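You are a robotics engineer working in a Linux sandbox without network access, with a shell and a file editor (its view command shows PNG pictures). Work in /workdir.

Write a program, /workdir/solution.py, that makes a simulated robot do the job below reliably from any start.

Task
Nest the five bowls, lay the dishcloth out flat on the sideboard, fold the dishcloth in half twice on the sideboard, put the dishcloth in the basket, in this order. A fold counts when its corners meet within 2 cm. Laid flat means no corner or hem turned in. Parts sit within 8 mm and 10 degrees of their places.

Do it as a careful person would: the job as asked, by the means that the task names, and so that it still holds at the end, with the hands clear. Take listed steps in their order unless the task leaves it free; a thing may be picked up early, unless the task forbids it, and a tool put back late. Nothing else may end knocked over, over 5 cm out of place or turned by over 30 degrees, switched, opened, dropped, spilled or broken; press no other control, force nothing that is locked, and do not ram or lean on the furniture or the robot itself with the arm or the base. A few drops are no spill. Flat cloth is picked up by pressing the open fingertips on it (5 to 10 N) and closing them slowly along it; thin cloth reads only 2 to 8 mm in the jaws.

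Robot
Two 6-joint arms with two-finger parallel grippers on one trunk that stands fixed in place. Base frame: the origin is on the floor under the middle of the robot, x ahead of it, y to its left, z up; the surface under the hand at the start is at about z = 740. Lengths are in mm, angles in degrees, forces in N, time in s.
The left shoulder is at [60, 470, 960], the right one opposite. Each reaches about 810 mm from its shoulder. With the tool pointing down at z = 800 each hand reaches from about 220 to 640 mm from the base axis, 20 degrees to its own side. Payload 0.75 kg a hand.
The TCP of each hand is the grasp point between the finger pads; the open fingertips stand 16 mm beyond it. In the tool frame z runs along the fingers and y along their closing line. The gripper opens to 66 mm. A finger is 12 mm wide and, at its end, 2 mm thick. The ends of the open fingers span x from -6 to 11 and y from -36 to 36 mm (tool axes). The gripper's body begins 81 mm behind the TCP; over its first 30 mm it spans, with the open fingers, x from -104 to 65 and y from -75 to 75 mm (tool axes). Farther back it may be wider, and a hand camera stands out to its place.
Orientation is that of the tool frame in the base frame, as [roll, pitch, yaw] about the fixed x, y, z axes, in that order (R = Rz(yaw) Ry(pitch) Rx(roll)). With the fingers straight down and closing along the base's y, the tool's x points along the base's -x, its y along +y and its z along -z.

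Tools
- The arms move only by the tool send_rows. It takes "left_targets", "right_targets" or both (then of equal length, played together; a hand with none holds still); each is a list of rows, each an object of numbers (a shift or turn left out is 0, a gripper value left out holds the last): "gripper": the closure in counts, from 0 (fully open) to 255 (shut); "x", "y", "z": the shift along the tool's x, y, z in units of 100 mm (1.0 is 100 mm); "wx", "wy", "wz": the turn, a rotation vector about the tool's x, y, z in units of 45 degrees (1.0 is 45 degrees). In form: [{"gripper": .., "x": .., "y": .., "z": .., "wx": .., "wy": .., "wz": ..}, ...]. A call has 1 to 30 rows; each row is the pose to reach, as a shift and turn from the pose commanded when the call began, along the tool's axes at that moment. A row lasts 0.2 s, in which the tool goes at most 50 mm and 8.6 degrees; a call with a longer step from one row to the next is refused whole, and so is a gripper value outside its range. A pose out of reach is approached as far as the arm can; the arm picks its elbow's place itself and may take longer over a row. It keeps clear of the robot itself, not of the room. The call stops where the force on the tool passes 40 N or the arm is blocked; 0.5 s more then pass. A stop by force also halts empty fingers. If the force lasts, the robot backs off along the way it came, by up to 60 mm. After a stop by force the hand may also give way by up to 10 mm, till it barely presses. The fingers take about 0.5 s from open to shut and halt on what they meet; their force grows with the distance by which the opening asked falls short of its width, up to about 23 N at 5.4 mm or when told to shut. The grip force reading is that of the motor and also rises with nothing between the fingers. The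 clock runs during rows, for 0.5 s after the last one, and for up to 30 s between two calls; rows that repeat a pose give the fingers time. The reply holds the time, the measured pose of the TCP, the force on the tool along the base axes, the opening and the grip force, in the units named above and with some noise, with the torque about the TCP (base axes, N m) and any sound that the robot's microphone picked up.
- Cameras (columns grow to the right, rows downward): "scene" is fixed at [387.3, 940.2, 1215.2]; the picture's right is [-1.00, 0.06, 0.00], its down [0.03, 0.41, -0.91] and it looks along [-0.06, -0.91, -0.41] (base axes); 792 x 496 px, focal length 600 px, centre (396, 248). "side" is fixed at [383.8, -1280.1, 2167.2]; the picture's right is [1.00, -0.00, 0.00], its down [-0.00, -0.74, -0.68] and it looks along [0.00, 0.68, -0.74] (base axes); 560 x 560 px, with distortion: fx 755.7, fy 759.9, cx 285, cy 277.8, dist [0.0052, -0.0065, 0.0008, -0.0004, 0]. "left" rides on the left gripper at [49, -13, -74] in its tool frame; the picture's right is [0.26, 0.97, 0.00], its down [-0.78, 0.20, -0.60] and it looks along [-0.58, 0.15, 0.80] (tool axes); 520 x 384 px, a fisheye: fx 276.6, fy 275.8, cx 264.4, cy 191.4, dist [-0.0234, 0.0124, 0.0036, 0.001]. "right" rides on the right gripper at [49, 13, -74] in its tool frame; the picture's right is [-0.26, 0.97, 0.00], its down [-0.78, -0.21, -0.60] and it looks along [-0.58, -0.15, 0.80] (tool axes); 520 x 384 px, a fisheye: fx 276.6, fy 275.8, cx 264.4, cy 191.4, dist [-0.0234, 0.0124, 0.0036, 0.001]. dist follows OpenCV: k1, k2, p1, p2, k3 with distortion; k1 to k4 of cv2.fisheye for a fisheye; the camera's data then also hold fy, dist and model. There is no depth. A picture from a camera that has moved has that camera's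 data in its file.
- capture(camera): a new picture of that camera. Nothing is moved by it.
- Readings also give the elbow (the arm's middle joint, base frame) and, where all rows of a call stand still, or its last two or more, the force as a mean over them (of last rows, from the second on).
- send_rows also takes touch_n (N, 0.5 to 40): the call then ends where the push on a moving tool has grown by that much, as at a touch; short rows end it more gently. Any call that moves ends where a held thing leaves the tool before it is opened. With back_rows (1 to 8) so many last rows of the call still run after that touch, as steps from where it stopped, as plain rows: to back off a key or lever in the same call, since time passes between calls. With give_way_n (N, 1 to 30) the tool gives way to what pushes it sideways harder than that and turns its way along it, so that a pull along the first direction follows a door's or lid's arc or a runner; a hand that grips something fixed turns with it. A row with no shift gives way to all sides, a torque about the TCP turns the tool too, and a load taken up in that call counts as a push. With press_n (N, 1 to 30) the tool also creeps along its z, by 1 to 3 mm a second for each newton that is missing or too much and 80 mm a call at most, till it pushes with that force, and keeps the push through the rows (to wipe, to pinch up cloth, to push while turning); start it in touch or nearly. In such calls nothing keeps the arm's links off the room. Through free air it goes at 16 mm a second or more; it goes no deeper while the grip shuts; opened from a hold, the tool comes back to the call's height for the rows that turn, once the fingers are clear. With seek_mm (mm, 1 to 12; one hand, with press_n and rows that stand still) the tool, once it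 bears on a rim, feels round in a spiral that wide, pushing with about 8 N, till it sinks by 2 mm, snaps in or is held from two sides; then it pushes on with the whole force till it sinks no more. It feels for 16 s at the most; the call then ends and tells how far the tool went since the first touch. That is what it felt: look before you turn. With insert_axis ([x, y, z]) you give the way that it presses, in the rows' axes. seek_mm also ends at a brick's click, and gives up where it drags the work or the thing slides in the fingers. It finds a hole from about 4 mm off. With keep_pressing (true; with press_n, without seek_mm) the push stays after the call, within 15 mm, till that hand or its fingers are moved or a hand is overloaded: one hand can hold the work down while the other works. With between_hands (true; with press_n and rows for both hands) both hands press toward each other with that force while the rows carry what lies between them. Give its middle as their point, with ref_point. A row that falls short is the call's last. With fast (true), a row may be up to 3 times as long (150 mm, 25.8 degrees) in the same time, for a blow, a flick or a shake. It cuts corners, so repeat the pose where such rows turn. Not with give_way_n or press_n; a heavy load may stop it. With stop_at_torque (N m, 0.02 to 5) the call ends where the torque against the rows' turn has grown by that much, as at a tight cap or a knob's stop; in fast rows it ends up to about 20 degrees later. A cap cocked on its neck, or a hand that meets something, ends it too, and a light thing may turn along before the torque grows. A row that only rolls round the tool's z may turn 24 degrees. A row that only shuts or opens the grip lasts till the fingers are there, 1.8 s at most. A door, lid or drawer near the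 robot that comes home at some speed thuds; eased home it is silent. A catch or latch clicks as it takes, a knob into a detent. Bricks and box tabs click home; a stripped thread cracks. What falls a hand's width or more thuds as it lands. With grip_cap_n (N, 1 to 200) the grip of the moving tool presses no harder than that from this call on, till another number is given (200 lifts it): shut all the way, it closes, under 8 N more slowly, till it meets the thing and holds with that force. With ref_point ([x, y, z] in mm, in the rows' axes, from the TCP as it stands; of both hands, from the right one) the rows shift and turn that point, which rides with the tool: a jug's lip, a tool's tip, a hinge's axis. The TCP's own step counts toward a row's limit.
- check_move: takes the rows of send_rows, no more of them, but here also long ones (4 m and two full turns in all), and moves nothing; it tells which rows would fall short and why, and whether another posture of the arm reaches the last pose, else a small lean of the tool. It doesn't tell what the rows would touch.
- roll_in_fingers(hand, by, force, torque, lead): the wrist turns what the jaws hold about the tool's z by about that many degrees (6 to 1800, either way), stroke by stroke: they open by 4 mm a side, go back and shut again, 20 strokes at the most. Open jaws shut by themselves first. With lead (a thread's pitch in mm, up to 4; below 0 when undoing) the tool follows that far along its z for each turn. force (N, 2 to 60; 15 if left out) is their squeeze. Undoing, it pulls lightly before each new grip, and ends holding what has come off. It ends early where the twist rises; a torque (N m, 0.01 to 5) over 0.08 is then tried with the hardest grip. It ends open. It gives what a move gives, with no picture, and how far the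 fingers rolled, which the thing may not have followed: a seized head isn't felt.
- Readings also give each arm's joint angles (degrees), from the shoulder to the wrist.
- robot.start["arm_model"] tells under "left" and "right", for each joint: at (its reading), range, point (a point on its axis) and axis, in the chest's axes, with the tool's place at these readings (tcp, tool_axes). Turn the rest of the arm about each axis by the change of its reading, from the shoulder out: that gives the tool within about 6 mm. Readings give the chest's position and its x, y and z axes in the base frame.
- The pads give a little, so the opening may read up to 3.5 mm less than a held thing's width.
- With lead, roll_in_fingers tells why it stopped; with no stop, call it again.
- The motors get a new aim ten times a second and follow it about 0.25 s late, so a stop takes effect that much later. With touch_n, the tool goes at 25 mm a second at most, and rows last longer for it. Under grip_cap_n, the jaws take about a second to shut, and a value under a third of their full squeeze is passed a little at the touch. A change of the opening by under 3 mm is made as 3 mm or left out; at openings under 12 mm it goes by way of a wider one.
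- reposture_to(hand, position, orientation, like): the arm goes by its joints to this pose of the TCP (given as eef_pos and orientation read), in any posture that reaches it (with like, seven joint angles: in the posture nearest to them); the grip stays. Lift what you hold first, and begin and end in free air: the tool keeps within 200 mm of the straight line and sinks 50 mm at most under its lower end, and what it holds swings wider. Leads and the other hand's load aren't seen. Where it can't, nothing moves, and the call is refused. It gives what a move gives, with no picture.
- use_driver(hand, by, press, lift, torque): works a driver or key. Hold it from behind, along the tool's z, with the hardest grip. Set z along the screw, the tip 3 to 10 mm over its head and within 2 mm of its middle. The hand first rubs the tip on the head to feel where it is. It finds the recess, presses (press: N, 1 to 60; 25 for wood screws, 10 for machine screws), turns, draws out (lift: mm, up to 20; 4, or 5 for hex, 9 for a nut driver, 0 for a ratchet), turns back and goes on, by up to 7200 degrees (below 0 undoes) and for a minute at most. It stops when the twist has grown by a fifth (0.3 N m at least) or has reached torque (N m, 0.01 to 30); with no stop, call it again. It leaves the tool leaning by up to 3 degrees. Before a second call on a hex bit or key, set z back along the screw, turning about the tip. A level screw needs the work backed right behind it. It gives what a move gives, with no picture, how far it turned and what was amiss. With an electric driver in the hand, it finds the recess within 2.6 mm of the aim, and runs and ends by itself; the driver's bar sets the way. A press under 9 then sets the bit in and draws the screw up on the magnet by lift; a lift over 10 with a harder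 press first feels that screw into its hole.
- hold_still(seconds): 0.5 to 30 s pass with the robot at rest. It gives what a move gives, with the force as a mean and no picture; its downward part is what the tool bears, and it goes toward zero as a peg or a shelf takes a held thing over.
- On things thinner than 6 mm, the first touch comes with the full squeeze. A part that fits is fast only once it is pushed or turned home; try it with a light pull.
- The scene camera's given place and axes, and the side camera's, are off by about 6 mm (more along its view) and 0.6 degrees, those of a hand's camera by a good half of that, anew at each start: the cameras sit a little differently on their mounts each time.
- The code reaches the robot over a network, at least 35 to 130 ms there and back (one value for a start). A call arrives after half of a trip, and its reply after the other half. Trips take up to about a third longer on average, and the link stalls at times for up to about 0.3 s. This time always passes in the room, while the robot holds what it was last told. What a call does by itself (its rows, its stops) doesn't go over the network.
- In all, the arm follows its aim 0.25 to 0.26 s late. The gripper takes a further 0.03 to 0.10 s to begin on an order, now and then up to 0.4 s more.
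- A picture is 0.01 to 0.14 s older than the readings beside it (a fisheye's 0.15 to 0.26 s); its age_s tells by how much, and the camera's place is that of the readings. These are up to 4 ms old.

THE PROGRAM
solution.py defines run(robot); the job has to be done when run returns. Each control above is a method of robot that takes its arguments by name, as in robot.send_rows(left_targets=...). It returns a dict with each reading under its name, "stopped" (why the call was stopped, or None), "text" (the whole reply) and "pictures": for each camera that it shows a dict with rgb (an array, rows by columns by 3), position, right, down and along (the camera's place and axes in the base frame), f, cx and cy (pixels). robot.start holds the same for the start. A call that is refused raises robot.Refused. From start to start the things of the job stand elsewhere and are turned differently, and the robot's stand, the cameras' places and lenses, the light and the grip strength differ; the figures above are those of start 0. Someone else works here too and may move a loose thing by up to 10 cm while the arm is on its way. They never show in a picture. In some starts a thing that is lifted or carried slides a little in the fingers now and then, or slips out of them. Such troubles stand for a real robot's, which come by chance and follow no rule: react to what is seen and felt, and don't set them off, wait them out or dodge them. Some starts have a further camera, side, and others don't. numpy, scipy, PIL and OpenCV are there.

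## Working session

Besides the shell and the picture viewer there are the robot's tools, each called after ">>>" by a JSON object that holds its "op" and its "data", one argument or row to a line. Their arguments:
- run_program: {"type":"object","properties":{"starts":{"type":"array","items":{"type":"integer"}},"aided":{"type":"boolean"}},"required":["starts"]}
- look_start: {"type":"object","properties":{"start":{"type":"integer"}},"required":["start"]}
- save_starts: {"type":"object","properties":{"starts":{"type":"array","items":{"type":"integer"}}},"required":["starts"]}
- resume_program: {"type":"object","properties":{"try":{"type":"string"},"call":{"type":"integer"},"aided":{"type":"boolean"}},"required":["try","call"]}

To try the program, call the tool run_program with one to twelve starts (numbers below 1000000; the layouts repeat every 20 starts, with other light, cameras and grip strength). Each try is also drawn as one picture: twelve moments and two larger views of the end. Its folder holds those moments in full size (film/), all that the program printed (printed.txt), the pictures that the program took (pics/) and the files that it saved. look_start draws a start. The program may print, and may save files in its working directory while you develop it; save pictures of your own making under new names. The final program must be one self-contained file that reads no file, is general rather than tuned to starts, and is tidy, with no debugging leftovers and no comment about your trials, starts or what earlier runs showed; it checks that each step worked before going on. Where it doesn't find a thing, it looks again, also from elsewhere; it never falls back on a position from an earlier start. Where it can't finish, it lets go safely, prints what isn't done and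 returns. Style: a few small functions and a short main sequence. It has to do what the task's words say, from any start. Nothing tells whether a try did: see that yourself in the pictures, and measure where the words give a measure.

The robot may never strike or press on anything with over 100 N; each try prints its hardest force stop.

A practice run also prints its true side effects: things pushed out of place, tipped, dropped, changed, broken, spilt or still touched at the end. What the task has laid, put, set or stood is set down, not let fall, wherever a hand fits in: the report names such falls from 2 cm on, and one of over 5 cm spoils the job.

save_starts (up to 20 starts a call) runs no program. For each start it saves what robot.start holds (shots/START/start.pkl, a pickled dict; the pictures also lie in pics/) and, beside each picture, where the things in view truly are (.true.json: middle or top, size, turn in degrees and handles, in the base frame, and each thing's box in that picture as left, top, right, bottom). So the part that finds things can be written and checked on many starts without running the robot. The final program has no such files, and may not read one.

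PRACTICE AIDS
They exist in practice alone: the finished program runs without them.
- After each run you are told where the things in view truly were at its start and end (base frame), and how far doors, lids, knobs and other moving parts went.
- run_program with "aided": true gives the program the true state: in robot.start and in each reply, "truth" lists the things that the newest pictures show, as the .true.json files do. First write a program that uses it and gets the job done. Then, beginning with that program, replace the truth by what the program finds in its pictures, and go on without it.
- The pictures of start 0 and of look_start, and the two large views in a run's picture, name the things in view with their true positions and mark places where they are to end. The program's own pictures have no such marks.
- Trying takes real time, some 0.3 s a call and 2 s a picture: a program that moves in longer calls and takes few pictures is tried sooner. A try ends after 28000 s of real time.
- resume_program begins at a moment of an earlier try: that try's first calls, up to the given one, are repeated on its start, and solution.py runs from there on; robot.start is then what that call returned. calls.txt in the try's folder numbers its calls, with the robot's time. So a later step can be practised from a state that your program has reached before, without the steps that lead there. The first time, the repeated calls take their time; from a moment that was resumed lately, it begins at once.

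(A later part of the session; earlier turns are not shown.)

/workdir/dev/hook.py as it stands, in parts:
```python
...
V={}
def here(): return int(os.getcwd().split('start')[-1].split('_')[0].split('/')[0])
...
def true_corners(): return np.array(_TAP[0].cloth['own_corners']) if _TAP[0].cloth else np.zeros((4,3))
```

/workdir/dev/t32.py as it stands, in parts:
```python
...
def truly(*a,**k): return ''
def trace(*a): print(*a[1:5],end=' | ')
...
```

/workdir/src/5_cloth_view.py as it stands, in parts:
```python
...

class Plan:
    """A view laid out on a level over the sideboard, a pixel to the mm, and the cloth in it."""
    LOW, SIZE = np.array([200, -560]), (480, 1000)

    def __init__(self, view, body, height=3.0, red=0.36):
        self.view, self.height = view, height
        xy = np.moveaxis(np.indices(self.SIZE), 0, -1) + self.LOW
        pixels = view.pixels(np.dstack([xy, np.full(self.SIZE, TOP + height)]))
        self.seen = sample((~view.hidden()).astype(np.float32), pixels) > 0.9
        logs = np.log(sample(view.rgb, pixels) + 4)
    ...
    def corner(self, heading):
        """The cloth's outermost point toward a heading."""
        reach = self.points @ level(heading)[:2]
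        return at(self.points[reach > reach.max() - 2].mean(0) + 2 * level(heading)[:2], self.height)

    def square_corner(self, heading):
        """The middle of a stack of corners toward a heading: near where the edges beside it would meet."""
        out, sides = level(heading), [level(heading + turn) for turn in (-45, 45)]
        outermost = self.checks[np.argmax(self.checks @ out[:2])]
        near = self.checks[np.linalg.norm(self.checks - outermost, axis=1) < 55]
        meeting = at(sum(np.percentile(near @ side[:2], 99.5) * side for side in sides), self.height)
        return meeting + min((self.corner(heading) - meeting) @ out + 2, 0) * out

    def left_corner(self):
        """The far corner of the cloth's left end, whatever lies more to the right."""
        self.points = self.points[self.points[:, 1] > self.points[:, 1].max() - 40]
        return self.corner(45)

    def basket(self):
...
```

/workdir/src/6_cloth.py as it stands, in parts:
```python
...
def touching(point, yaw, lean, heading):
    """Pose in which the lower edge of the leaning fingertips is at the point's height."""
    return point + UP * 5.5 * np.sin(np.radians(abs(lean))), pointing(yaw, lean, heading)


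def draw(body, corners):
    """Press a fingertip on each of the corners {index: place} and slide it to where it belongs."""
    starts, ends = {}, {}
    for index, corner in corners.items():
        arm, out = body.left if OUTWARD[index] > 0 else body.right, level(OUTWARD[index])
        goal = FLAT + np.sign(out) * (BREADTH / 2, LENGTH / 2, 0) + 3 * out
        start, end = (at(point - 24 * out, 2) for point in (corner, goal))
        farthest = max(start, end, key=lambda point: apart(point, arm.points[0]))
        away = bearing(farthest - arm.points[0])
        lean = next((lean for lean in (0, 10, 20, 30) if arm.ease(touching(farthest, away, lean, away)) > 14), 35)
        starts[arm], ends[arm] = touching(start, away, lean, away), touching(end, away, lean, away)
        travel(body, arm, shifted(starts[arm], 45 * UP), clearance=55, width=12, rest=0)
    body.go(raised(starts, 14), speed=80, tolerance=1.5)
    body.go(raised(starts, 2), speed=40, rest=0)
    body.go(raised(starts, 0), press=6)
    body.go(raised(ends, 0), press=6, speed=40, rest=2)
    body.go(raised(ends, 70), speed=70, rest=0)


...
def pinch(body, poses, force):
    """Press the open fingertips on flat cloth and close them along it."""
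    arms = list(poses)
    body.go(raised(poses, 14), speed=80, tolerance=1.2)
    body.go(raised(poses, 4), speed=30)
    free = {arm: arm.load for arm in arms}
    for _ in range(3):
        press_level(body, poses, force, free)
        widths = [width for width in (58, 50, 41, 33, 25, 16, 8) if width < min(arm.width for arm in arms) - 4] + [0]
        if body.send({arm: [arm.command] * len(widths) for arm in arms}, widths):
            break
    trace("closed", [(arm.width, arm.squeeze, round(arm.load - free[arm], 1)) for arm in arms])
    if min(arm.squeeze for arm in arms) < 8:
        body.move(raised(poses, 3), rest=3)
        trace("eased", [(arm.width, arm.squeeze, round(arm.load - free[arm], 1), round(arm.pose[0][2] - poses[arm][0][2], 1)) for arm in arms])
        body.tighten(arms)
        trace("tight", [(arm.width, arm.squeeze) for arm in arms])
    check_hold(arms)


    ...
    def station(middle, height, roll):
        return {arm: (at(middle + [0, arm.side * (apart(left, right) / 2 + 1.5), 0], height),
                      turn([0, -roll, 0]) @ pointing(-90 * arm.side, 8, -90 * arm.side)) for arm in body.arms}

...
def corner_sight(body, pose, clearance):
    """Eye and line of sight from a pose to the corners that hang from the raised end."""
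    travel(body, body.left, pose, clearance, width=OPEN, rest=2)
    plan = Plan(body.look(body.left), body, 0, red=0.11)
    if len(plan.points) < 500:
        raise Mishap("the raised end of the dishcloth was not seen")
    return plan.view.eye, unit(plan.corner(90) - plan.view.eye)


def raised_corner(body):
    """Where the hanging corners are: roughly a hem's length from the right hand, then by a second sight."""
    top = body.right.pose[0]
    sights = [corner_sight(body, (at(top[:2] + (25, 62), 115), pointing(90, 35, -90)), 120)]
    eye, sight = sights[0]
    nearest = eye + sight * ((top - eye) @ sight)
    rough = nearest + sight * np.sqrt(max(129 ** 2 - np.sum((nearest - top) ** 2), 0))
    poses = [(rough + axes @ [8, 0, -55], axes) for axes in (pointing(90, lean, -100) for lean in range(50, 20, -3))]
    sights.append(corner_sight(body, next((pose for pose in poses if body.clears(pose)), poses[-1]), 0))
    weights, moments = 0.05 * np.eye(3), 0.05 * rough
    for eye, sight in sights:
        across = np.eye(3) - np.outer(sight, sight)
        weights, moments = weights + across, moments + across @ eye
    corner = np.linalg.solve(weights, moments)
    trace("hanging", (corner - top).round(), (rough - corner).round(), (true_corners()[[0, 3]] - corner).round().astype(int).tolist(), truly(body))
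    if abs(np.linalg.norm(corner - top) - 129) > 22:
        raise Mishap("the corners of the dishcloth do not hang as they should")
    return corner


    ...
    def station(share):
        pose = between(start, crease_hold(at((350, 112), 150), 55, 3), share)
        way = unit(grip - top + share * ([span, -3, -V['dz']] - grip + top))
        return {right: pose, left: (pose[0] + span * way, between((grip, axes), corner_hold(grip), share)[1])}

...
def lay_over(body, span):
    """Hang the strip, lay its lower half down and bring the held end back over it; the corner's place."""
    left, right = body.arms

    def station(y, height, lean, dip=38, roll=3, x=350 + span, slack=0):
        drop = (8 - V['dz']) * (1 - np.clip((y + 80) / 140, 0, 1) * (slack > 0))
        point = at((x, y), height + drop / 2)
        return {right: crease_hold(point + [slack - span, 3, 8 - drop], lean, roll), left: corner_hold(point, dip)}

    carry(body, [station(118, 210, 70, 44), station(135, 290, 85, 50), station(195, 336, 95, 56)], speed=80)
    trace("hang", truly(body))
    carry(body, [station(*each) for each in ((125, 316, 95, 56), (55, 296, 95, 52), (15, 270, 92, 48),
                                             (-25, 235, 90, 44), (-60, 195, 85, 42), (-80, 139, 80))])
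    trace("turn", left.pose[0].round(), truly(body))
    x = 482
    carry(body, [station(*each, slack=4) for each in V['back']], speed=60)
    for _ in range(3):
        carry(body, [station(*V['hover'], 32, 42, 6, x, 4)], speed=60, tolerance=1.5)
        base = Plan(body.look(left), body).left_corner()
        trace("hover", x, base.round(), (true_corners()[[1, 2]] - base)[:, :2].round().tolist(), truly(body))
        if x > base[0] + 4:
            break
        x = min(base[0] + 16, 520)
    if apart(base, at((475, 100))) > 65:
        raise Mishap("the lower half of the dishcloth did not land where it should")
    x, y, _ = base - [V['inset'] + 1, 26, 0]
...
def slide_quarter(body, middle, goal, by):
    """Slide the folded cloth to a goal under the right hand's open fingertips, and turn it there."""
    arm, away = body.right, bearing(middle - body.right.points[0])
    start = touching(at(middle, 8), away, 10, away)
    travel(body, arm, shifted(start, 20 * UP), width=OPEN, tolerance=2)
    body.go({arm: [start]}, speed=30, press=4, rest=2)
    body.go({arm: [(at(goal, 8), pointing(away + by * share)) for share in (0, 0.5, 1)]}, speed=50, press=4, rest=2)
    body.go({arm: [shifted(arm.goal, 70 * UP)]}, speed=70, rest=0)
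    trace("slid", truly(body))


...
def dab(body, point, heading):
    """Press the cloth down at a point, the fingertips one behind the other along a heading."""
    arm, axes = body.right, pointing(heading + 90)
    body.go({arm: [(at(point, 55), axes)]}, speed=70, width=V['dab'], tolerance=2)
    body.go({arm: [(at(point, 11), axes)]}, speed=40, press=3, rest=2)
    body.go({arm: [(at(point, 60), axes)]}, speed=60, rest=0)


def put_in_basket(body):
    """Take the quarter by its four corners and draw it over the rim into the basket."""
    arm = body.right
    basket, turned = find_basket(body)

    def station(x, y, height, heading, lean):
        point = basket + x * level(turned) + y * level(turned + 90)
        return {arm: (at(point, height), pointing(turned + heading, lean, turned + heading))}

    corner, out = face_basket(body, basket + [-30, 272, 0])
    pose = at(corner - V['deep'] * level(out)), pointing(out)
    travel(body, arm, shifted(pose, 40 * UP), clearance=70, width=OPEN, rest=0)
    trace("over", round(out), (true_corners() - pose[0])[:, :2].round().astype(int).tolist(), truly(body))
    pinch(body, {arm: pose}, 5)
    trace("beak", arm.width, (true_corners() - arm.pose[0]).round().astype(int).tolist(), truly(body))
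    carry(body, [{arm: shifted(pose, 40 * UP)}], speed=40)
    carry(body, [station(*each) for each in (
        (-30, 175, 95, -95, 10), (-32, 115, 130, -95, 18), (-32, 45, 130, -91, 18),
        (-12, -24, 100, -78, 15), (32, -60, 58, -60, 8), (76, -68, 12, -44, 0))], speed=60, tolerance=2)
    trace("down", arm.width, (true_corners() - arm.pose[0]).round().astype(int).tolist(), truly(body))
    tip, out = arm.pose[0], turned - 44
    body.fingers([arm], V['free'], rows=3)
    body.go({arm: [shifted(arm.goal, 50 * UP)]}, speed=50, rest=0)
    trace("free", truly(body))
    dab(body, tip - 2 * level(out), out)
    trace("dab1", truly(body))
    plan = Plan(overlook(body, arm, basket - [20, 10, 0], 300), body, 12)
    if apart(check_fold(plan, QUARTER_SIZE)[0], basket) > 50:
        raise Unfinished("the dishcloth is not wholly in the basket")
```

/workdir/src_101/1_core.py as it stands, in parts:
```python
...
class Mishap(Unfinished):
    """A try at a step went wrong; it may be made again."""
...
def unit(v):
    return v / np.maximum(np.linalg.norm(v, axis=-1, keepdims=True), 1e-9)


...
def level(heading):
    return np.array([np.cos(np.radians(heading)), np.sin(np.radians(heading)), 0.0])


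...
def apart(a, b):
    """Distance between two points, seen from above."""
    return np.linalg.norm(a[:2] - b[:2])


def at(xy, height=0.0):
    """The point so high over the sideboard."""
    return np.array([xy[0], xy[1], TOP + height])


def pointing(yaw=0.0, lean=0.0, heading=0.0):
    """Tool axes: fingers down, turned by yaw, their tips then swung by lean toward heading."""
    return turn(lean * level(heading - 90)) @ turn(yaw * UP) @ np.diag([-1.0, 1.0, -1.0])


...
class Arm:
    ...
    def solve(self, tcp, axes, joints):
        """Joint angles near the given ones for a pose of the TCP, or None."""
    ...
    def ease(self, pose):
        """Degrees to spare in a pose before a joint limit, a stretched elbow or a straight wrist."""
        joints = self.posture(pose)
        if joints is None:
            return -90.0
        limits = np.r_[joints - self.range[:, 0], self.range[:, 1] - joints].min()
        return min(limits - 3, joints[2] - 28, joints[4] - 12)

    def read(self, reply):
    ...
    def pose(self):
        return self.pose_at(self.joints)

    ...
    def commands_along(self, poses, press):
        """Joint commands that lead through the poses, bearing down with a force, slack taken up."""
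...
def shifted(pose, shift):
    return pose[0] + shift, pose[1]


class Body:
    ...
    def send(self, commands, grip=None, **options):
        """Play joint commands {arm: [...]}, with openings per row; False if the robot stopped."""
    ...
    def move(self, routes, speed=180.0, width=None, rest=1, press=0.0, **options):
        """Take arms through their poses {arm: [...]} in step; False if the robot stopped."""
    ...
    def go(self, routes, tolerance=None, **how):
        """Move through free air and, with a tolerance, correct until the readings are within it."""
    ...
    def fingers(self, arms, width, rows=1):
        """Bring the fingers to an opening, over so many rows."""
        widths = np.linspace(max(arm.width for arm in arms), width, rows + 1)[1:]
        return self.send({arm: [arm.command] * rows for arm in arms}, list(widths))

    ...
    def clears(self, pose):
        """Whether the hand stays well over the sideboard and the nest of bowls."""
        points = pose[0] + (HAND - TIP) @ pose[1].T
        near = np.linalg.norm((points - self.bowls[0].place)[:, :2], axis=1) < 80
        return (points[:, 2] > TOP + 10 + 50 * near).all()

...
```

```bash
cd /workdir && ls runs | tail -14; grep -h "closed\|eased\|tight\|scooped\| in " runs/103_start*/trace.txt | cut -c1-110 | head -80
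```

```text
102_start198
102_start199
103_start200
103_start201
103_start202
103_start203
103_start204
103_start205
103_start206
103_start207
103_start208
103_start209
103_start210
103_start211
330 #220 closed [(2.4, 31.3, 12.0), (2.4, 33.0, 16.5)]
379 #251 scooped 3.4 [0.8 2.2 4.1] | GAPS [-5, -2, 2] [1, 0, 2] NL [474, 135, 741] NR [472, -224, 741] top 758
403 #267 in 2.4 [[8, 18], [9, 11]] | GAPS [4, -5, -4] [1, 0, 2] NL [434, 158, 789] NR [474, -192, 741] top 893
554 #359 closed [(8.5, 5.4, 11.3)]
556 #360 eased [(3.4, 28.3, -3.3, 2.9)]
556 #360 tight [(3.4, 28.3)]
336 #240 closed [(2.4, 29.8, 11.2), (2.4, 33.2, 9.6)]
380 #268 scooped 2.4 [ 0.1 -0.2  2.4] | GAPS [-5, -2, 2] [2, 1, 1] NL [467, 139, 741] NR [471, -221, 741] top 
402 #283 in 2.1 [[11, 24], [14, 16]] | GAPS [6, -5, -5] [2, 1, 1] NL [424, 158, 793] NR [478, -189, 741] top 9
520 #359 closed [(2.1, 24.9, 7.6)]
348 #244 closed [(2.3, 30.8, 10.3), (2.3, 31.3, 9.5)]
393 #272 scooped 2.3 [ 2.2 -0.7  3.3] | GAPS [-3, -2, 2] [0, 1, 2] NL [467, 137, 741] NR [471, -222, 741] top 
414 #287 in 2.4 [[14, 28], [19, 17]] | GAPS [8, -7, -8] [0, 1, 2] NL [417, 158, 788] NR [478, -191, 741] top 8
559 #378 closed [(7.7, 5.4, 7.9)]
561 #379 eased [(3.1, 27.8, -2.7, 0.4)]
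561 #379 tight [(3.1, 27.8)]
335 #233 closed [(2.6, 20.0, 6.5), (2.6, 19.8, 5.5)]
386 #267 scooped 2.2 [ 3.1 -3.1  1.4] | GAPS [-1, -4, 2] [1, 0, 2] NL [471, 135, 741] NR [474, -226, 741] top 
411 #284 in 2.6 [[9, 21], [11, 13]] | GAPS [3, -5, -5] [2, 0, 2] NL [425, 155, 786] NR [480, -194, 741] top 89
526 #351 !! send_rows stopped in row 7 (right hand): the held thing left the tool; the commanded pose is now t
528 #353 closed [(1.1, 14.6, 5.4)]
96 #64 !! send_rows stopped in row 5 (left hand): the held thing left the tool; the commanded pose is now the 
325 #228 closed [(2.3, 32.2, 9.2), (2.3, 32.2, 9.3)]
372 #260 scooped 2.0 [2.8 2.5 7.2] | GAPS [-3, 1, 2] [1, 2, 1] NL [473, 131, 741] NR [468, -226, 741] top 757 
393 #274 in 2.3 [[7, 19], [7, 11]] | GAPS [2, -7, -3] [1, 3, 1] NL [402, 144, 775] NR [473, -200, 741] top 896
515 #349 closed [(8.6, 6.2, 11.2)]
516 #350 eased [(2.0, 23.0, -2.7, 2.5)]
516 #350 tight [(2.0, 23.0)]
329 #220 closed [(2.4, 27.9, 7.3), (2.2, 27.8, 7.7)]
378 #252 scooped 2.2 [0.2 1.5 4.7] | GAPS [-4, -2, 2] [1, 0, 2] NL [463, 138, 741] NR [467, -220, 741] top 758
400 #266 in 1.8 [[19, -2], [18, -12]] | GAPS [6, -8, -4] [1, 0, 2] NL [422, 156, 789] NR [471, -194, 741] top 
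432 #290 tion.py", line 1478, in run
  File "solution.py", line 1464, in persist
  File "solution.py", line 1376, in fold_again
  File "solution.py", line 1335, in lay_over
  File "solution.py", line 960, in left_corner
338 #226 closed [(2.4, 30.0, 6.6), (2.4, 21.5, 7.9)]
387 #257 scooped 2.4 [-0.1  1.   2.5] | GAPS [-4, -1, 2] [1, 1, 2] NL [464, 137, 741] NR [468, -222, 741] top 
408 #271 in 2.4 [[7, 30], [9, 22]] | GAPS [5, -5, -4] [1, 0, 2] NL [428, 159, 791] NR [474, -190, 741] top 900
531 #341 closed [(4.6, 4.5, 7.8)]
532 #342 eased [(2.2, 33.1, -4.9, -0.1)]
532 #342 tight [(2.2, 33.1)]
360 #242 closed [(2.4, 18.9, 9.4), (2.4, 17.8, 11.1)]
407 #271 scooped 2.4 [-0.4  2.7  2.9] | GAPS [-4, -3, 2] [0, 0, 2] NL [461, 136, 741] NR [467, -223, 741] top 
429 #285 in 2.4 [[9, 25], [11, 16]] | GAPS [6, -6, -4] [0, 0, 2] NL [426, 149, 788] NR [473, -201, 741] top 89
556 #356 closed [(4.1, 7.0, 10.4)]
557 #357 eased [(3.1, 5.0, -1.3, 1.8)]
560 #360 tight [(3.1, 5.4)]
324 #223 closed [(2.4, 22.1, 10.2), (2.2, 33.1, 7.4)]
371 #254 scooped 2.2 [1.7 0.9 3.4] | GAPS [-2, -2, 3] [1, 0, 2] NL [464, 134, 741] NR [472, -225, 741] top 758
391 #268 in 2.4 [[10, 23], [15, 14]] | GAPS [7, -5, -7] [2, 0, 2] NL [419, 150, 791] NR [478, -197, 741] top 9
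517 #350 closed [(2.6, 24.7, 8.2)]
329 #231 closed [(2.4, 32.9, 7.0), (2.4, 23.6, 6.4)]
374 #259 scooped 2.4 [1.2 0.6 3.2] | GAPS [-6, -3, 2] [2, 0, 2] NL [467, 138, 741] NR [478, -221, 741] top 758
394 #272 in 2.4 [[7, 25], [9, 16]] | GAPS [4, -7, -5] [1, 0, 2] NL [422, 157, 792] NR [484, -191, 741] top 903
534 #362 closed [(2.6, 32.3, 3.6)]
338 #221 closed [(2.2, 33.2, 8.2), (2.2, 28.6, 12.3)]
391 #255 scooped 2.2 [2.4 0.1 2.5] | GAPS [-2, -4, 2] [1, -1, 2] NL [471, 136, 741] NR [473, -223, 741] top 75
413 #269 in 2.4 [[10, 27], [15, 15]] | GAPS [6, -7, -9] [2, 0, 2] NL [422, 154, 790] NR [481, -194, 741] top 8
538 #340 closed [(4.8, 5.8, 8.6)]
539 #341 eased [(4.4, 4.9, 0.1, 3.0)]
557 #344 tight [(4.2, 4.4)]
326 #228 closed [(2.2, 30.3, 9.8), (2.2, 32.7, 8.8)]
376 #262 scooped 2.2 [ 2.1 -2.6  2.2] | GAPS [-2, -1, 2] [2, -1, 2] NL [468, 136, 741] NR [471, -224, 741] top
398 #278 in 2.2 [[8, 26], [12, 18]] | GAPS [5, -5, -6] [2, 0, 2] NL [425, 160, 796] NR [478, -187, 741] top 90
514 #348 closed [(3.8, 29.3, 11.3)]
```

```bash
cd /workdir && python3 - <<'E'
import pickle,glob,re
for r,a,b in (('103_start210',338,347),('103_start207',354,363),('102_start197',0,0)):
    L,_=pickle.load(open('runs/%s/log.pkl'%r,'rb'))
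    if not a:
        t=open('runs/%s/trace.txt'%r).read(); a=int(re.findall(r'#(\d+) eased',t)[-1])-3; b=a+9
    print(r)
    for i in range(a,b):
        n,k,rep=L[i]
        print(i+1,n,rep.get('t'),rep.get('right_width'),rep.get('right_gripper_force'),rep.get('right_eef_pos'),rep.get('stopped'),[l for l in rep['text'].split('\n') if not l.startswith(('t:','left_','right_','chest'))][:3])
E
sed -n 340,345p runs/103_start210/calls.txt | cut -c1-300
grep -h -A2 "eased" runs/09[4-9]_*/trace.txt runs/10*/trace.txt | grep "eased\|tight" | cut -d' ' -f1,3- | paste - - | cut -c1-170 | awk 'NR<=60'
```

```text
103_start210
339 send_rows 529.7 66.0 0.1 [426.2, -173.0, 756.2] None ["right joints allow a turn about the tool's z of: [40.0, -300.0]"]
340 send_rows 538.0 4.8 5.8 [427.6, -173.5, 756.0] None ["right joints allow a turn about the tool's z of: [40.0, -300.0]"]
341 send_rows 539.4 4.4 4.9 [425.4, -174.1, 756.6] None ["right joints allow a turn about the tool's z of: [40.0, -300.0]"]
342 send_rows 545.2 4.4 5.2 [425.0, -174.3, 757.3] None ["right joints allow a turn about the tool's z of: [40.0, -300.0]"]
343 send_rows 551.1 4.4 4.6 [425.0, -174.2, 758.0] None ["right joints allow a turn about the tool's z of: [40.0, -300.0]"]
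344 send_rows 556.9 4.2 4.4 [424.8, -174.1, 758.4] None ["right joints allow a turn about the tool's z of: [40.0, -300.0]"]
345 send_rows 558.8 4.0 3.3 [423.2, -175.5, 790.8] None ["right joints allow a turn about the tool's z of: [40.0, -300.0]"]
346 send_rows 560.4 4.0 2.8 [408.3, -180.0, 846.6] None ["right joints allow a turn about the tool's z of: [30.0, -320.0]"]
347 send_rows 562.3 4.0 3.7 [407.5, -235.7, 885.5] None ["right joints allow a turn about the tool's z of: [30.0, -310.0]"]
103_start207
355 send_rows 547.4 65.3 0.0 [428.7, -182.0, 755.9] None ["right joints allow a turn about the tool's z of: [40.0, -300.0]"]
356 send_rows 555.7 4.1 7.0 [428.9, -181.8, 755.9] None ["right joints allow a turn about the tool's z of: [40.0, -300.0]"]
357 send_rows 557.2 3.1 5.0 [427.5, -182.6, 756.6] None ["right joints allow a turn about the tool's z of: [40.0, -300.0]"]
358 send_rows 558.2 3.1 5.1 [427.5, -182.6, 756.7] None ["right joints allow a turn about the tool's z of: [40.0, -300.0]"]
359 send_rows 559.2 3.1 4.5 [427.5, -182.6, 756.9] None ["right joints allow a turn about the tool's z of: [40.0, -300.0]"]
360 send_rows 560.3 3.1 5.4 [427.4, -182.6, 757.1] None ["right joints allow a turn about the tool's z of: [40.0, -300.0]"]
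361 send_rows 562.2 3.1 4.8 [428.6, -181.2, 791.7] None ["right joints allow a turn about the tool's z of: [40.0, -300.0]"]
362 send_rows 563.9 3.1 4.7 [412.5, -185.5, 848.7] None ["right joints allow a turn about the tool's z of: [30.0, -310.0]"]
363 send_rows 565.8 3.1 5.3 [411.2, -242.3, 886.5] None ["right joints allow a turn about the tool's z of: [30.0, -310.0]"]
102_start197
344 send_rows 501.6 65.5 0.0 [422.9, -188.5, 755.5] None ["right joints allow a turn about the tool's z of: [40.0, -300.0]"]
345 send_rows 508.9 3.8 5.4 [426.2, -189.1, 755.6] None ["right joints allow a turn about the tool's z of: [40.0, -300.0]"]
346 send_rows 510.3 3.2 4.1 [424.3, -189.0, 755.8] None ["right joints allow a turn about the tool's z of: [40.0, -300.0]"]
347 send_rows 511.2 3.2 3.7 [424.2, -189.0, 756.0] None ["right joints allow a turn about the tool's z of: [40.0, -300.0]"]
348 send_rows 512.2 3.2 3.8 [424.1, -189.0, 756.1] None ["right joints allow a turn about the tool's z of: [40.0, -300.0]"]
349 send_rows 513.1 3.2 3.6 [424.0, -189.0, 756.3] None ["right joints allow a turn about the tool's z of: [40.0, -300.0]"]
350 send_rows 514.9 3.2 3.9 [423.5, -189.4, 790.2] None ["right joints allow a turn about the tool's z of: [40.0, -300.0]"]
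351 send_rows 517.3 3.1 3.1 [413.4, -155.7, 889.5] None ["right joints allow a turn about the tool's z of: [30.0, -320.0]"]
352 send_rows 519.8 2.2 30.1 [402.4, -205.1, 985.3] None ["right joints allow a turn about the tool's z of: [40.0, -300.0]"]
340 538.0 s send_rows
341 539.4 s send_rows
342 545.2 s send_rows
343 551.1 s send_rows
344 556.9 s send_rows
345 558.8 s send_rows
327 eased [(2.7, 10.5, -3.4, 0.9), (2.9, 5.8, -3.4, 0.2)]	330 tight [(2.7, 10.4), (2.9, 5.3)]
352 eased [(2.4, 24.4, -3.7, 2.5), (2.4, 26.1, -2.5, 1.8)]	352 tight [(2.4, 24.4), (2.4, 26.1)]
341 eased [(2.5, 9.4, -2.1, 2.7), (2.9, 6.8, -3.6, 0.9)]	344 tight [(2.5, 9.2), (2.9, 6.7)]
337 eased [(2.2, 30.3, -4.2, 2.4), (2.2, 30.2, -6.2, 0.5)]	337 tight [(2.2, 30.3), (2.2, 30.2)]
336 eased [(2.4, 25.5, -5.3, 0.5), (2.4, 25.6, -3.5, 0.5)]	336 tight [(2.4, 25.5), (2.4, 25.6)]
340 eased [(2.2, 30.5, -7.2, 1.5), (2.2, 29.7, -5.5, 1.0)]	340 tight [(2.2, 30.5), (2.2, 29.7)]
357 eased [(2.1, 25.5, -3.8, 1.3), (2.3, 25.8, -1.6, 2.3)]	357 tight [(2.1, 25.5), (2.3, 25.8)]
332 eased [(2.3, 32.2, -4.2, 0.7), (2.3, 32.3, -0.3, 2.6)]	332 tight [(2.3, 32.2), (2.3, 32.3)]
347 eased [(2.2, 30.9, -0.6, 3.8), (1.9, 30.9, -2.9, 4.5)]	347 tight [(2.2, 30.9), (1.9, 30.9)]
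347 eased [(2.3, 32.8, -3.4, 0.7), (2.2, 33.0, -1.1, 2.6)]	347 tight [(2.3, 32.8), (2.2, 33.0)]
543 eased [(7.0, 3.6, -0.8, 3.2)]	544 tight [(4.5, 20.7)]
517 eased [(3.1, 32.6, -1.4, 2.0)]	517 tight [(3.1, 32.6)]
331 eased [(1.9, 32.4, -5.0, 0.2), (2.5, 25.7, -2.7, 0.9)]	331 tight [(1.9, 32.4), (2.5, 25.7)]
489 eased [(3.6, 32.9, -1.2, 1.4)]	489 tight [(3.6, 32.9)]
529 eased [(2.8, 32.9, -3.4, 1.7)]	529 tight [(2.8, 32.9)]
342 eased [(2.2, 31.2, -1.9, 3.0), (2.4, 27.8, -4.3, 2.6)]	342 tight [(2.2, 31.2), (2.4, 27.8)]
539 eased [(2.7, 32.9, -4.0, 3.0)]	539 tight [(2.7, 32.9)]
532 eased [(1.8, 32.9, -3.7, 1.5)]	532 tight [(1.8, 32.9)]
568 eased [(6.0, 2.5, -1.1, 5.0)]	569 tight [(4.0, 16.5)]
510 eased [(3.2, 4.1, -3.6, 2.0)]	513 tight [(3.2, 3.6)]
523 eased [(2.5, 25.3, -4.5, 1.8)]	523 tight [(2.5, 25.3)]
556 eased [(3.4, 28.3, -3.3, 2.9)]	556 tight [(3.4, 28.3)]
561 eased [(3.1, 27.8, -2.7, 0.4)]	561 tight [(3.1, 27.8)]
516 eased [(2.0, 23.0, -2.7, 2.5)]	516 tight [(2.0, 23.0)]
532 eased [(2.2, 33.1, -4.9, -0.1)]	532 tight [(2.2, 33.1)]
557 eased [(3.1, 5.0, -1.3, 1.8)]	560 tight [(3.1, 5.4)]
539 eased [(4.4, 4.9, 0.1, 3.0)]	557 tight [(4.2, 4.4)]
```

```bash
cd /workdir && python3 dev/row.py V,dabbed,slid,over:t,beak:t 103 | cut -c1-230; for s in 200 201 202 203 204 206 207 208 209 210 211; do echo $s; grep -h " down \| free \| dab1 " runs/103_start$s/trace.txt | sed 's/.*#[0-9]* //; s/ at [^]]*]//; s/ top.*//; s/, /,/g' | cut -c1-150; done
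```

```text
103 200 143,10,0,21,14 - dab11.7 sli12.2 ove-94[[2,-18],[-3,-22],[0,-23],[-7,-15]] bea3.4[[0,-16,6],[0,-14,1],[0,-19,-2],[1,-7,11]]
103 201 143,13,1,21,24 - dab13.0 sli13.9 ove-81[[5,-12],[-1,-11],[-2,-10],[-7,-7]] bea2.1[[0,-6,5],[-1,-2,3],[-1,-3,2],[-2,6,6]]
103 202 137,13,0,21,24 - dab12.1 sli11.4 ove-94[[3,-15],[-1,-14],[-7,-10],[-4,-12]] bea3.1[[1,-5,21],[1,-6,1],[0,-9,1],[0,12,34]]
103 203 137,10,1,21,24 - dab38.9 sli38.6 ove-93[[12,-20],[-14,-2],[-21,0],[3,-12]] bea1.1[[2,-9,9],[-6,4,2],[-11,3,1],[3,-1,20]]
103 204 143,13,0,19,14 - dab10.7 sli11.9 ove-80[[-1,-20],[-5,-17],[-2,-17],[-11,-16]] bea2.0[[-1,-12,15],[-2,-9,0],[-2,-10,-1],[-3,-6,15]]
103 205 143,13,1,19,14 - - - - -
103 206 137,10,0,19,14 - dab8.8 sli8.4 ove-93[[-5,-14],[-7,-9],[-10,-8],[-8,-8]] bea2.2[[-6,-8,3],[-5,-4,3],[-5,-4,2],[-5,-2,10]]
103 207 137,13,1,19,24 - dab9.5 sli10.2 ove-93[[-4,-18],[-10,-14],[-12,-12],[-7,-14]] bea3.1[[-8,-15,17],[-7,-8,2],[-6,-8,1],[-6,-6,16]]
103 208 143,13,0,21,24 - dab13.6 sli12.2 ove-93[[1,-18],[0,-13],[-9,-11],[-6,-11]] bea2.6[[-2,-16,-1],[-1,-8,-1],[-2,-7,-1],[-2,-7,9]]
103 209 143,10,1,21,24 - dab10.8 sli11.5 ove-94[[-2,-18],[7,-14],[-3,-11],[-4,-16]] bea2.6[[3,-16,19],[2,-7,1],[2,-4,8],[5,1,35]]
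103 210 137,13,0,21,14 - dab17.6 sli18.1 ove-89[[7,-19],[-10,-13],[-8,-14],[-2,-18]] bea4.2[[1,-22,-2],[-1,-10,1],[0,-12,-2],[2,-13,15]]
103 211 137,13,1,21,14 - dab14.8 sli15.3 ove-89[[8,-23],[-6,-17],[-3,-17],[2,-20]] bea3.8[[2,-23,19],[-1,-7,4],[0,-13,11],[-4,-17,22]]
200
down 3.1 [[8,-13,5],[7,-12,1],[10,-16,-2],[1,-7,11]] | SPREAD 18.2 [[2,-1,1],[0,0,-3],[4,-4,-6],[-6,5,7]]
free | SPREAD 21.3 [[0,-3,-2],[2,2,-5],[0,-3,-6],[-4,3,14]]
dab1 | SPREAD 12.4 [[3,-2,-2],[3,2,-2],[-2,-3,-2],[-5,3,6]]
201
down 2.1 [[7,-1,5],[4,2,4],[5,1,2],[-1,6,6]] | SPREAD 10.7 [[3,-3,1],[0,0,0],[1,-1,-2],[-5,4,2]]
free | SPREAD 13.0 [[6,-1,2],[1,0,-2],[0,1,-4],[-7,-1,3]]
dab1 | SPREAD 18.9 [[8,2,0],[0,1,0],[0,1,-2],[-10,-3,3]]
202
down 2.6 [[7,0,22],[7,-2,3],[9,-5,2],[-7,11,36]] | SPREAD 40.8 [[3,-1,6],[3,-3,-13],[5,-6,-14],[-11,10,20]]
free | SPREAD 33.5 [[5,-6,8],[2,-2,-12],[2,10,-12],[-8,-1,18]]
dab1 | SPREAD 31.6 [[9,-2,1],[2,-6,-8],[-1,14,-8],[-11,-4,16]]
203
down 1.1 [[8,-7,9],[-112,217,-8],[-118,222,-10],[1,0,21]] | GAPS [-7,7,12] [-6,5,-2] NL [520,-433,760] NR [400,-209,743]
free | GAPS [16,17,14] [-6,6,-2] NL [493,-442,754] NR [400,-210,743]
dab1 | GAPS [15,18,5] [-6,6,-2] NL [492,-441,755] NR [400,-210,743]
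204
down 2.0 [[4,-9,14],[1,-7,-1],[3,-9,-2],[-1,-6,14]] | SPREAD 16.8 [[2,-1,8],[-1,1,-7],[1,-1,-8],[-3,2,8]]
free | SPREAD 17.0 [[7,-3,8],[2,5,-5],[0,1,-7],[-8,-2,4]]
dab1 | SPREAD 17.1 [[8,-4,0],[2,7,0],[0,1,-1],[-10,-3,2]]
206
down 2.2 [[2,-2,5],[-1,2,5],[0,1,4],[-2,3,12]] | SPREAD 9.5 [[2,-3,-2],[-1,1,-2],[0,0,-2],[-2,2,6]]
free | SPREAD 17.1 [[2,-7,-3],[0,1,-3],[-2,4,-5],[-2,2,11]]
dab1 | SPREAD 13.2 [[4,-7,-1],[1,1,-1],[-3,4,-3],[-2,3,5]]
207
down 2.7 [[4,-11,16],[-3,-5,1],[-2,-6,0],[-4,-3,16]] | SPREAD 17.8 [[5,-5,8],[-2,1,-7],[-1,0,-8],[-3,3,8]]
free | SPREAD 22.2 [[3,-11,6],[2,7,-7],[-2,3,-7],[-3,0,8]]
dab1 | SPREAD 19.1 [[2,-12,0],[2,7,-2],[-2,3,-2],[-3,1,4]]
208
down 2.4 [[12,-10,-1],[5,-4,-1],[5,-4,-2],[4,-3,8]] | SPREAD 13.9 [[6,-5,-2],[-2,1,-2],[-2,1,-3],[-2,2,7]]
free | SPREAD 17.3 [[7,-5,-3],[1,3,-3],[-5,0,-3],[-2,2,10]]
dab1 | SPREAD 13.4 [[5,-6,-2],[1,4,-2],[-5,0,-2],[-2,3,5]]
209
down 2.6 [[13,-10,20],[6,-4,1],[5,-4,8],[-19,3,38]] | SPREAD 45.2 [[12,-6,3],[5,0,-16],[4,0,-9],[-20,7,21]]
free | SPREAD 32.8 [[6,-10,0],[6,6,-12],[0,2,-4],[-12,4,16]]
dab1 | SPREAD 25.8 [[6,-10,-3],[10,6,-3],[-4,0,-3],[-13,2,8]]
210
down 4.2 [[15,-15,-3],[-12,-7,-8],[-79,205,7],[7,-12,18]] | [[528,-435,749],[501,-427,744],[434,-215,759],[520,-432,770]]
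free | [[529,-441,745],[493,-427,745],[429,-204,763],[520,-445,752]]
dab1 | [[533,-445,745],[492,-428,745],[432,-205,764],[512,-455,747]]
211
down 3.5 [[15,-14,20],[3,-6,5],[9,-9,12],[8,-14,23]] | SPREAD 20.8 [[6,-3,5],[-6,5,-10],[0,2,-3],[-1,-3,8]]
free | SPREAD 74.2 [[3,-2,30],[-1,4,-33],[4,4,-35],[-5,-6,38]]
dab1 | SPREAD 29.1 [[11,-4,3],[-2,4,-2],[1,14,-2],[-9,-14,2]]
```

```bash
cd /workdir && cp -r src src_103 && python3 - <<'E'
import re
def sub(f,a,b):
    s=open(f).read(); assert s.count(a)==1,(f,a,s.count(a)); open(f,'w').write(s.replace(a,b))
f='src/5_cloth_view.py'
sub(f,'''        """The cloth's outermost point toward a heading."""
        reach = self.points @ level(heading)[:2]
        return at(self.points[reach > reach.max() - 2].mean(0) + 2 * level(heading)[:2], self.height)
''','''        """The cloth's outermost point toward a heading."""
        return at(outermost(self.points, heading), self.height)

    def hanging_corner(self):
        """The cloth's leftmost point; that of its dyed checks where glare passes for white ones."""
        corner, dyed = self.corner(90), at(outermost(self.checks, 90) + (-5, 6), self.height)
        return corner if apart(corner, dyed) < 12 else dyed
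''')
sub(f,'''        outermost = self.checks[np.argmax(self.checks @ out[:2])]
        near = self.checks[np.linalg.norm(self.checks - outermost, axis=1) < 55]
''','''        near = self.checks[np.linalg.norm(self.checks - outermost(self.checks, heading), axis=1) < 57]
''')
sub(f,'''        self.points = self.points[self.points[:, 1] > self.points[:, 1].max() - 40]
        return self.corner(45)
''','''        return at(outermost(self.points[self.points[:, 1] > self.corner(90)[1] - 41], 45), self.height)
''')
sub(f,'''class Plan:
''','''def outermost(points, heading):
    """Where a patch of points ends toward a heading."""
    if not len(points):
        raise Mishap("the dishcloth was not seen where it should be")
    reach = points @ level(heading)[:2]
    return points[reach > reach.max() - 2].mean(0) + 2 * level(heading)[:2]


class Plan:
''')
f='src/6_cloth.py'
sub(f,'''    if len(plan.points) < 500:
        raise Mishap("the raised end of the dishcloth was not seen")
    return plan.view.eye, unit(plan.corner(90) - plan.view.eye)
''','''    return plan.view.eye, unit(plan.hanging_corner() - plan.view.eye)
''')
sub(f,'''    top = body.right.pose[0]
    sights = [corner_sight(body, (at(top[:2] + (25, 62), 115), pointing(90, 35, -90)), 120)]
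    eye, sight = sights[0]
    nearest = eye + sight * ((top - eye) @ sight)
    rough = nearest + sight * np.sqrt(max(129 ** 2 - np.sum((nearest - top) ** 2), 0))
    poses = [(rough + axes @ [8, 0, -55], axes) for axes in (pointing(90, lean, -100) for lean in range(50, 20, -3))]
    sights.append(corner_sight(body, next((pose for pose in poses if body.clears(pose)), poses[-1]), 0))
    weights, moments = 0.05 * np.eye(3), 0.05 * rough
    for eye, sight in sights:
        across = np.eye(3) - np.outer(sight, sight)
        weights, moments = weights + across, moments + across @ eye
    corner = np.linalg.solve(weights, moments)
    trace("hanging", (corner - top).round(), (rough - corner).round(), (true_corners()[[0, 3]] - corner).round().astype(int).tolist(), truly(body))
    if abs(np.linalg.norm(corner - top) - 129) > 22:
        raise Mishap("the corners of the dishcloth do not hang as they should")
    return corner
''','''    top = body.right.pose[0]
    for allowed in (12, 12, 20):
        eye, sight = first = corner_sight(body, (at(top[:2] + (25, 62), 115), pointing(90, 35, -90)), 120)
        nearest = eye + sight * ((top - eye) @ sight)
        rough = nearest + sight * np.sqrt(max(129 ** 2 - np.sum((nearest - top) ** 2), 0))
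        poses = [(rough + axes @ [8, 0, -55], axes) for axes in (pointing(90, lean, -100) for lean in range(50, 20, -3))]
        second = corner_sight(body, next((pose for pose in poses if body.clears(pose)), poses[-1]), 0)
        corner = crossing([first, second], rough)
        trace("hanging", (corner - top).round(), (rough - corner).round(), (true_corners()[[0, 3]] - corner).round().astype(int).tolist(), truly(body))
        if np.linalg.norm(corner - rough) < allowed:
            return corner
    raise Mishap("the corners of the dishcloth do not hang as they should")
''')
sub(f,'''def raised_corner(body):''','''def crossing(sights, guess):
    """The point nearest to lines of sight (eye, direction), held lightly to a guess."""
    weights, moments = 0.05 * np.eye(3), 0.05 * guess
    for eye, sight in sights:
        across = np.eye(3) - np.outer(sight, sight)
        weights, moments = weights + across, moments + across @ eye
    return np.linalg.solve(weights, moments)


def raised_corner(body):''')
sub(f,'station(195, 336, 95, 56)','station(200, 336, 95, 56)')
sub(f,'''((125, 316, 95, 56), (55, 296, 95, 52), (15, 270, 92, 48),
                                             (-25, 235, 90, 44), (-60, 195, 85, 42), (-80, 139, 80))''','''((135, 316, 95, 56), (65, 296, 95, 52), (25, 270, 92, 48),
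                                             (-18, 235, 90, 44), (-56, 195, 85, 42), (-80, 139, 80))''')
sub(f,"for each in V['back']]","for each in (\n        (-42, 132, 68, 38, 0), (0, 112, 52, 38, -3), (32, 86, 38, 40, 0, 478))]")
sub(f,"station(*V['hover'], 32,","station(50, 60, 32,")
sub(f,'''    start = touching(at(middle, 8), away, 10, away)
''','''    start = reaching(arm, at(middle, 8), away, least=10)
''')
sub(f,'''def draw(body, corners):''','''def reaching(arm, point, heading, least=0):
    """Touching pose, leaning toward a heading by no more than the arm needs to get there."""
    poses = [touching(point, heading, lean, heading) for lean in (0, 10, 20, 30, 35) if lean >= least]
    return next((pose for pose in poses if arm.ease(pose) > 14), poses[-1])


def draw(body, corners):''')
sub(f,'''        lean = next((lean for lean in (0, 10, 20, 30) if arm.ease(touching(farthest, away, lean, away)) > 14), 35)
        starts[arm], ends[arm] = touching(start, away, lean, away), touching(end, away, lean, away)
''','''        pose = reaching(arm, farthest, away)
        starts[arm], ends[arm] = shifted(pose, start - farthest), shifted(pose, end - farthest)
''')
sub(f,'''def put_in_basket(body):''','''def smooth(body, point, heading):
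    """Hold the cloth down with one fingertip, and stroke over a point toward a heading with the other."""
    arm, axes = body.right, pointing(heading + 90, -V['tilt'], heading + 180)

    def opened(width, height):
        return at(point + (width / 2 - 42) * level(heading), height + width / 2 * abs(axes[2, 1])), axes

    body.go({arm: [opened(12, 55)]}, speed=70, width=12, tolerance=2)
    body.go({arm: [opened(12, 11)]}, speed=40, press=3, rest=2)
    trace("pin2", (arm.pose[0] - opened(12, 11)[0]).round(1), truly(body))
    widths = np.linspace(12, 58, 7)[1:]
    commands, arm.aim, arm.lead = arm.commands_along([opened(width, 11) for width in widths], 3)
    body.send({arm: commands}, list(widths))
    trace("stroked", (arm.pose[0] - opened(58, 11)[0]).round(1), truly(body))
    body.go({arm: [opened(58, 60)]}, speed=60, rest=0)


def put_in_basket(body):''')
sub(f,'''    body.fingers([arm], V['free'], rows=3)''','''    body.fingers([arm], 26, rows=3)''')
sub(f,'''    dab(body, tip - 2 * level(out), out)
''','''    smooth(body, tip, out)
    trace("smoothed", truly(body))
    dab(body, tip - 2 * level(out), out)
''')
sub(f,"width=V['dab']","width=18")
sub(f,'''    if min(arm.squeeze for arm in arms) < 8:
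        body.move(raised''','''    if min(arm.squeeze for arm in arms) < 8 and len(arms) == 1:
        body.send({arm: [arm.command] * 2 for arm in arms}, [0, 0], grip_cap_n=20)
        trace("capped", [(arm.width, arm.squeeze) for arm in arms])
    if min(arm.squeeze for arm in arms) < 8:
        body.move(raised''')
f='src/1_core.py'
sub(f,'''            for _ in range(3):
                if arm.squeeze < 8:
                    self.send({arm: [arm.command] * 2}, [3.3 if arm.width > 4 else 0, 0])
''','''            for wider in (False, True, True):
                if arm.squeeze < 8:
                    self.send({arm: [arm.command] * 2}, [arm.width + 3.5 if wider else 3.3 if arm.width > 5.5 else 0, 0])
                    trace("tighten", wider, arm.width, arm.squeeze)
''')
E
grep -n "tilt" src/6_cloth.py; python3 - <<'E'
import numpy as np
exec(open('/workdir/src/1_core.py').read())
h=-44
for t in (4,-4):
    ax=pointing(h+90,-t,h+180); y=ax[:,1]; print(t,'front finger higher by', (y*np.sign(y@level(h)))[2]*58)
E
```

```text
412:    arm, axes = body.right, pointing(heading + 90, -V['tilt'], heading + 180)
4 front finger higher by 4.045875477159267
-4 front finger higher by -4.045875477159267
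```

```bash
cd /workdir && sed -i "s/pointing(heading + 90, -V\['tilt'\], heading + 180)/pointing(heading + 90, V['tilt'], heading)/" src/6_cloth.py && cat > dev/n29.py <<'E'
def vary(robot):
    k=here()
    V.update(lift=(48,-34,140,52,-5),inset=12,dz=-8,taut=6,deep=[18,20][k%2],tilt=[1,4][k//2%2])
    trace('V',{a:V[a] for a in ('deep','tilt')})
E
sh dev/build.sh n29.py
```

```text
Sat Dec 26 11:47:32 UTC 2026
```

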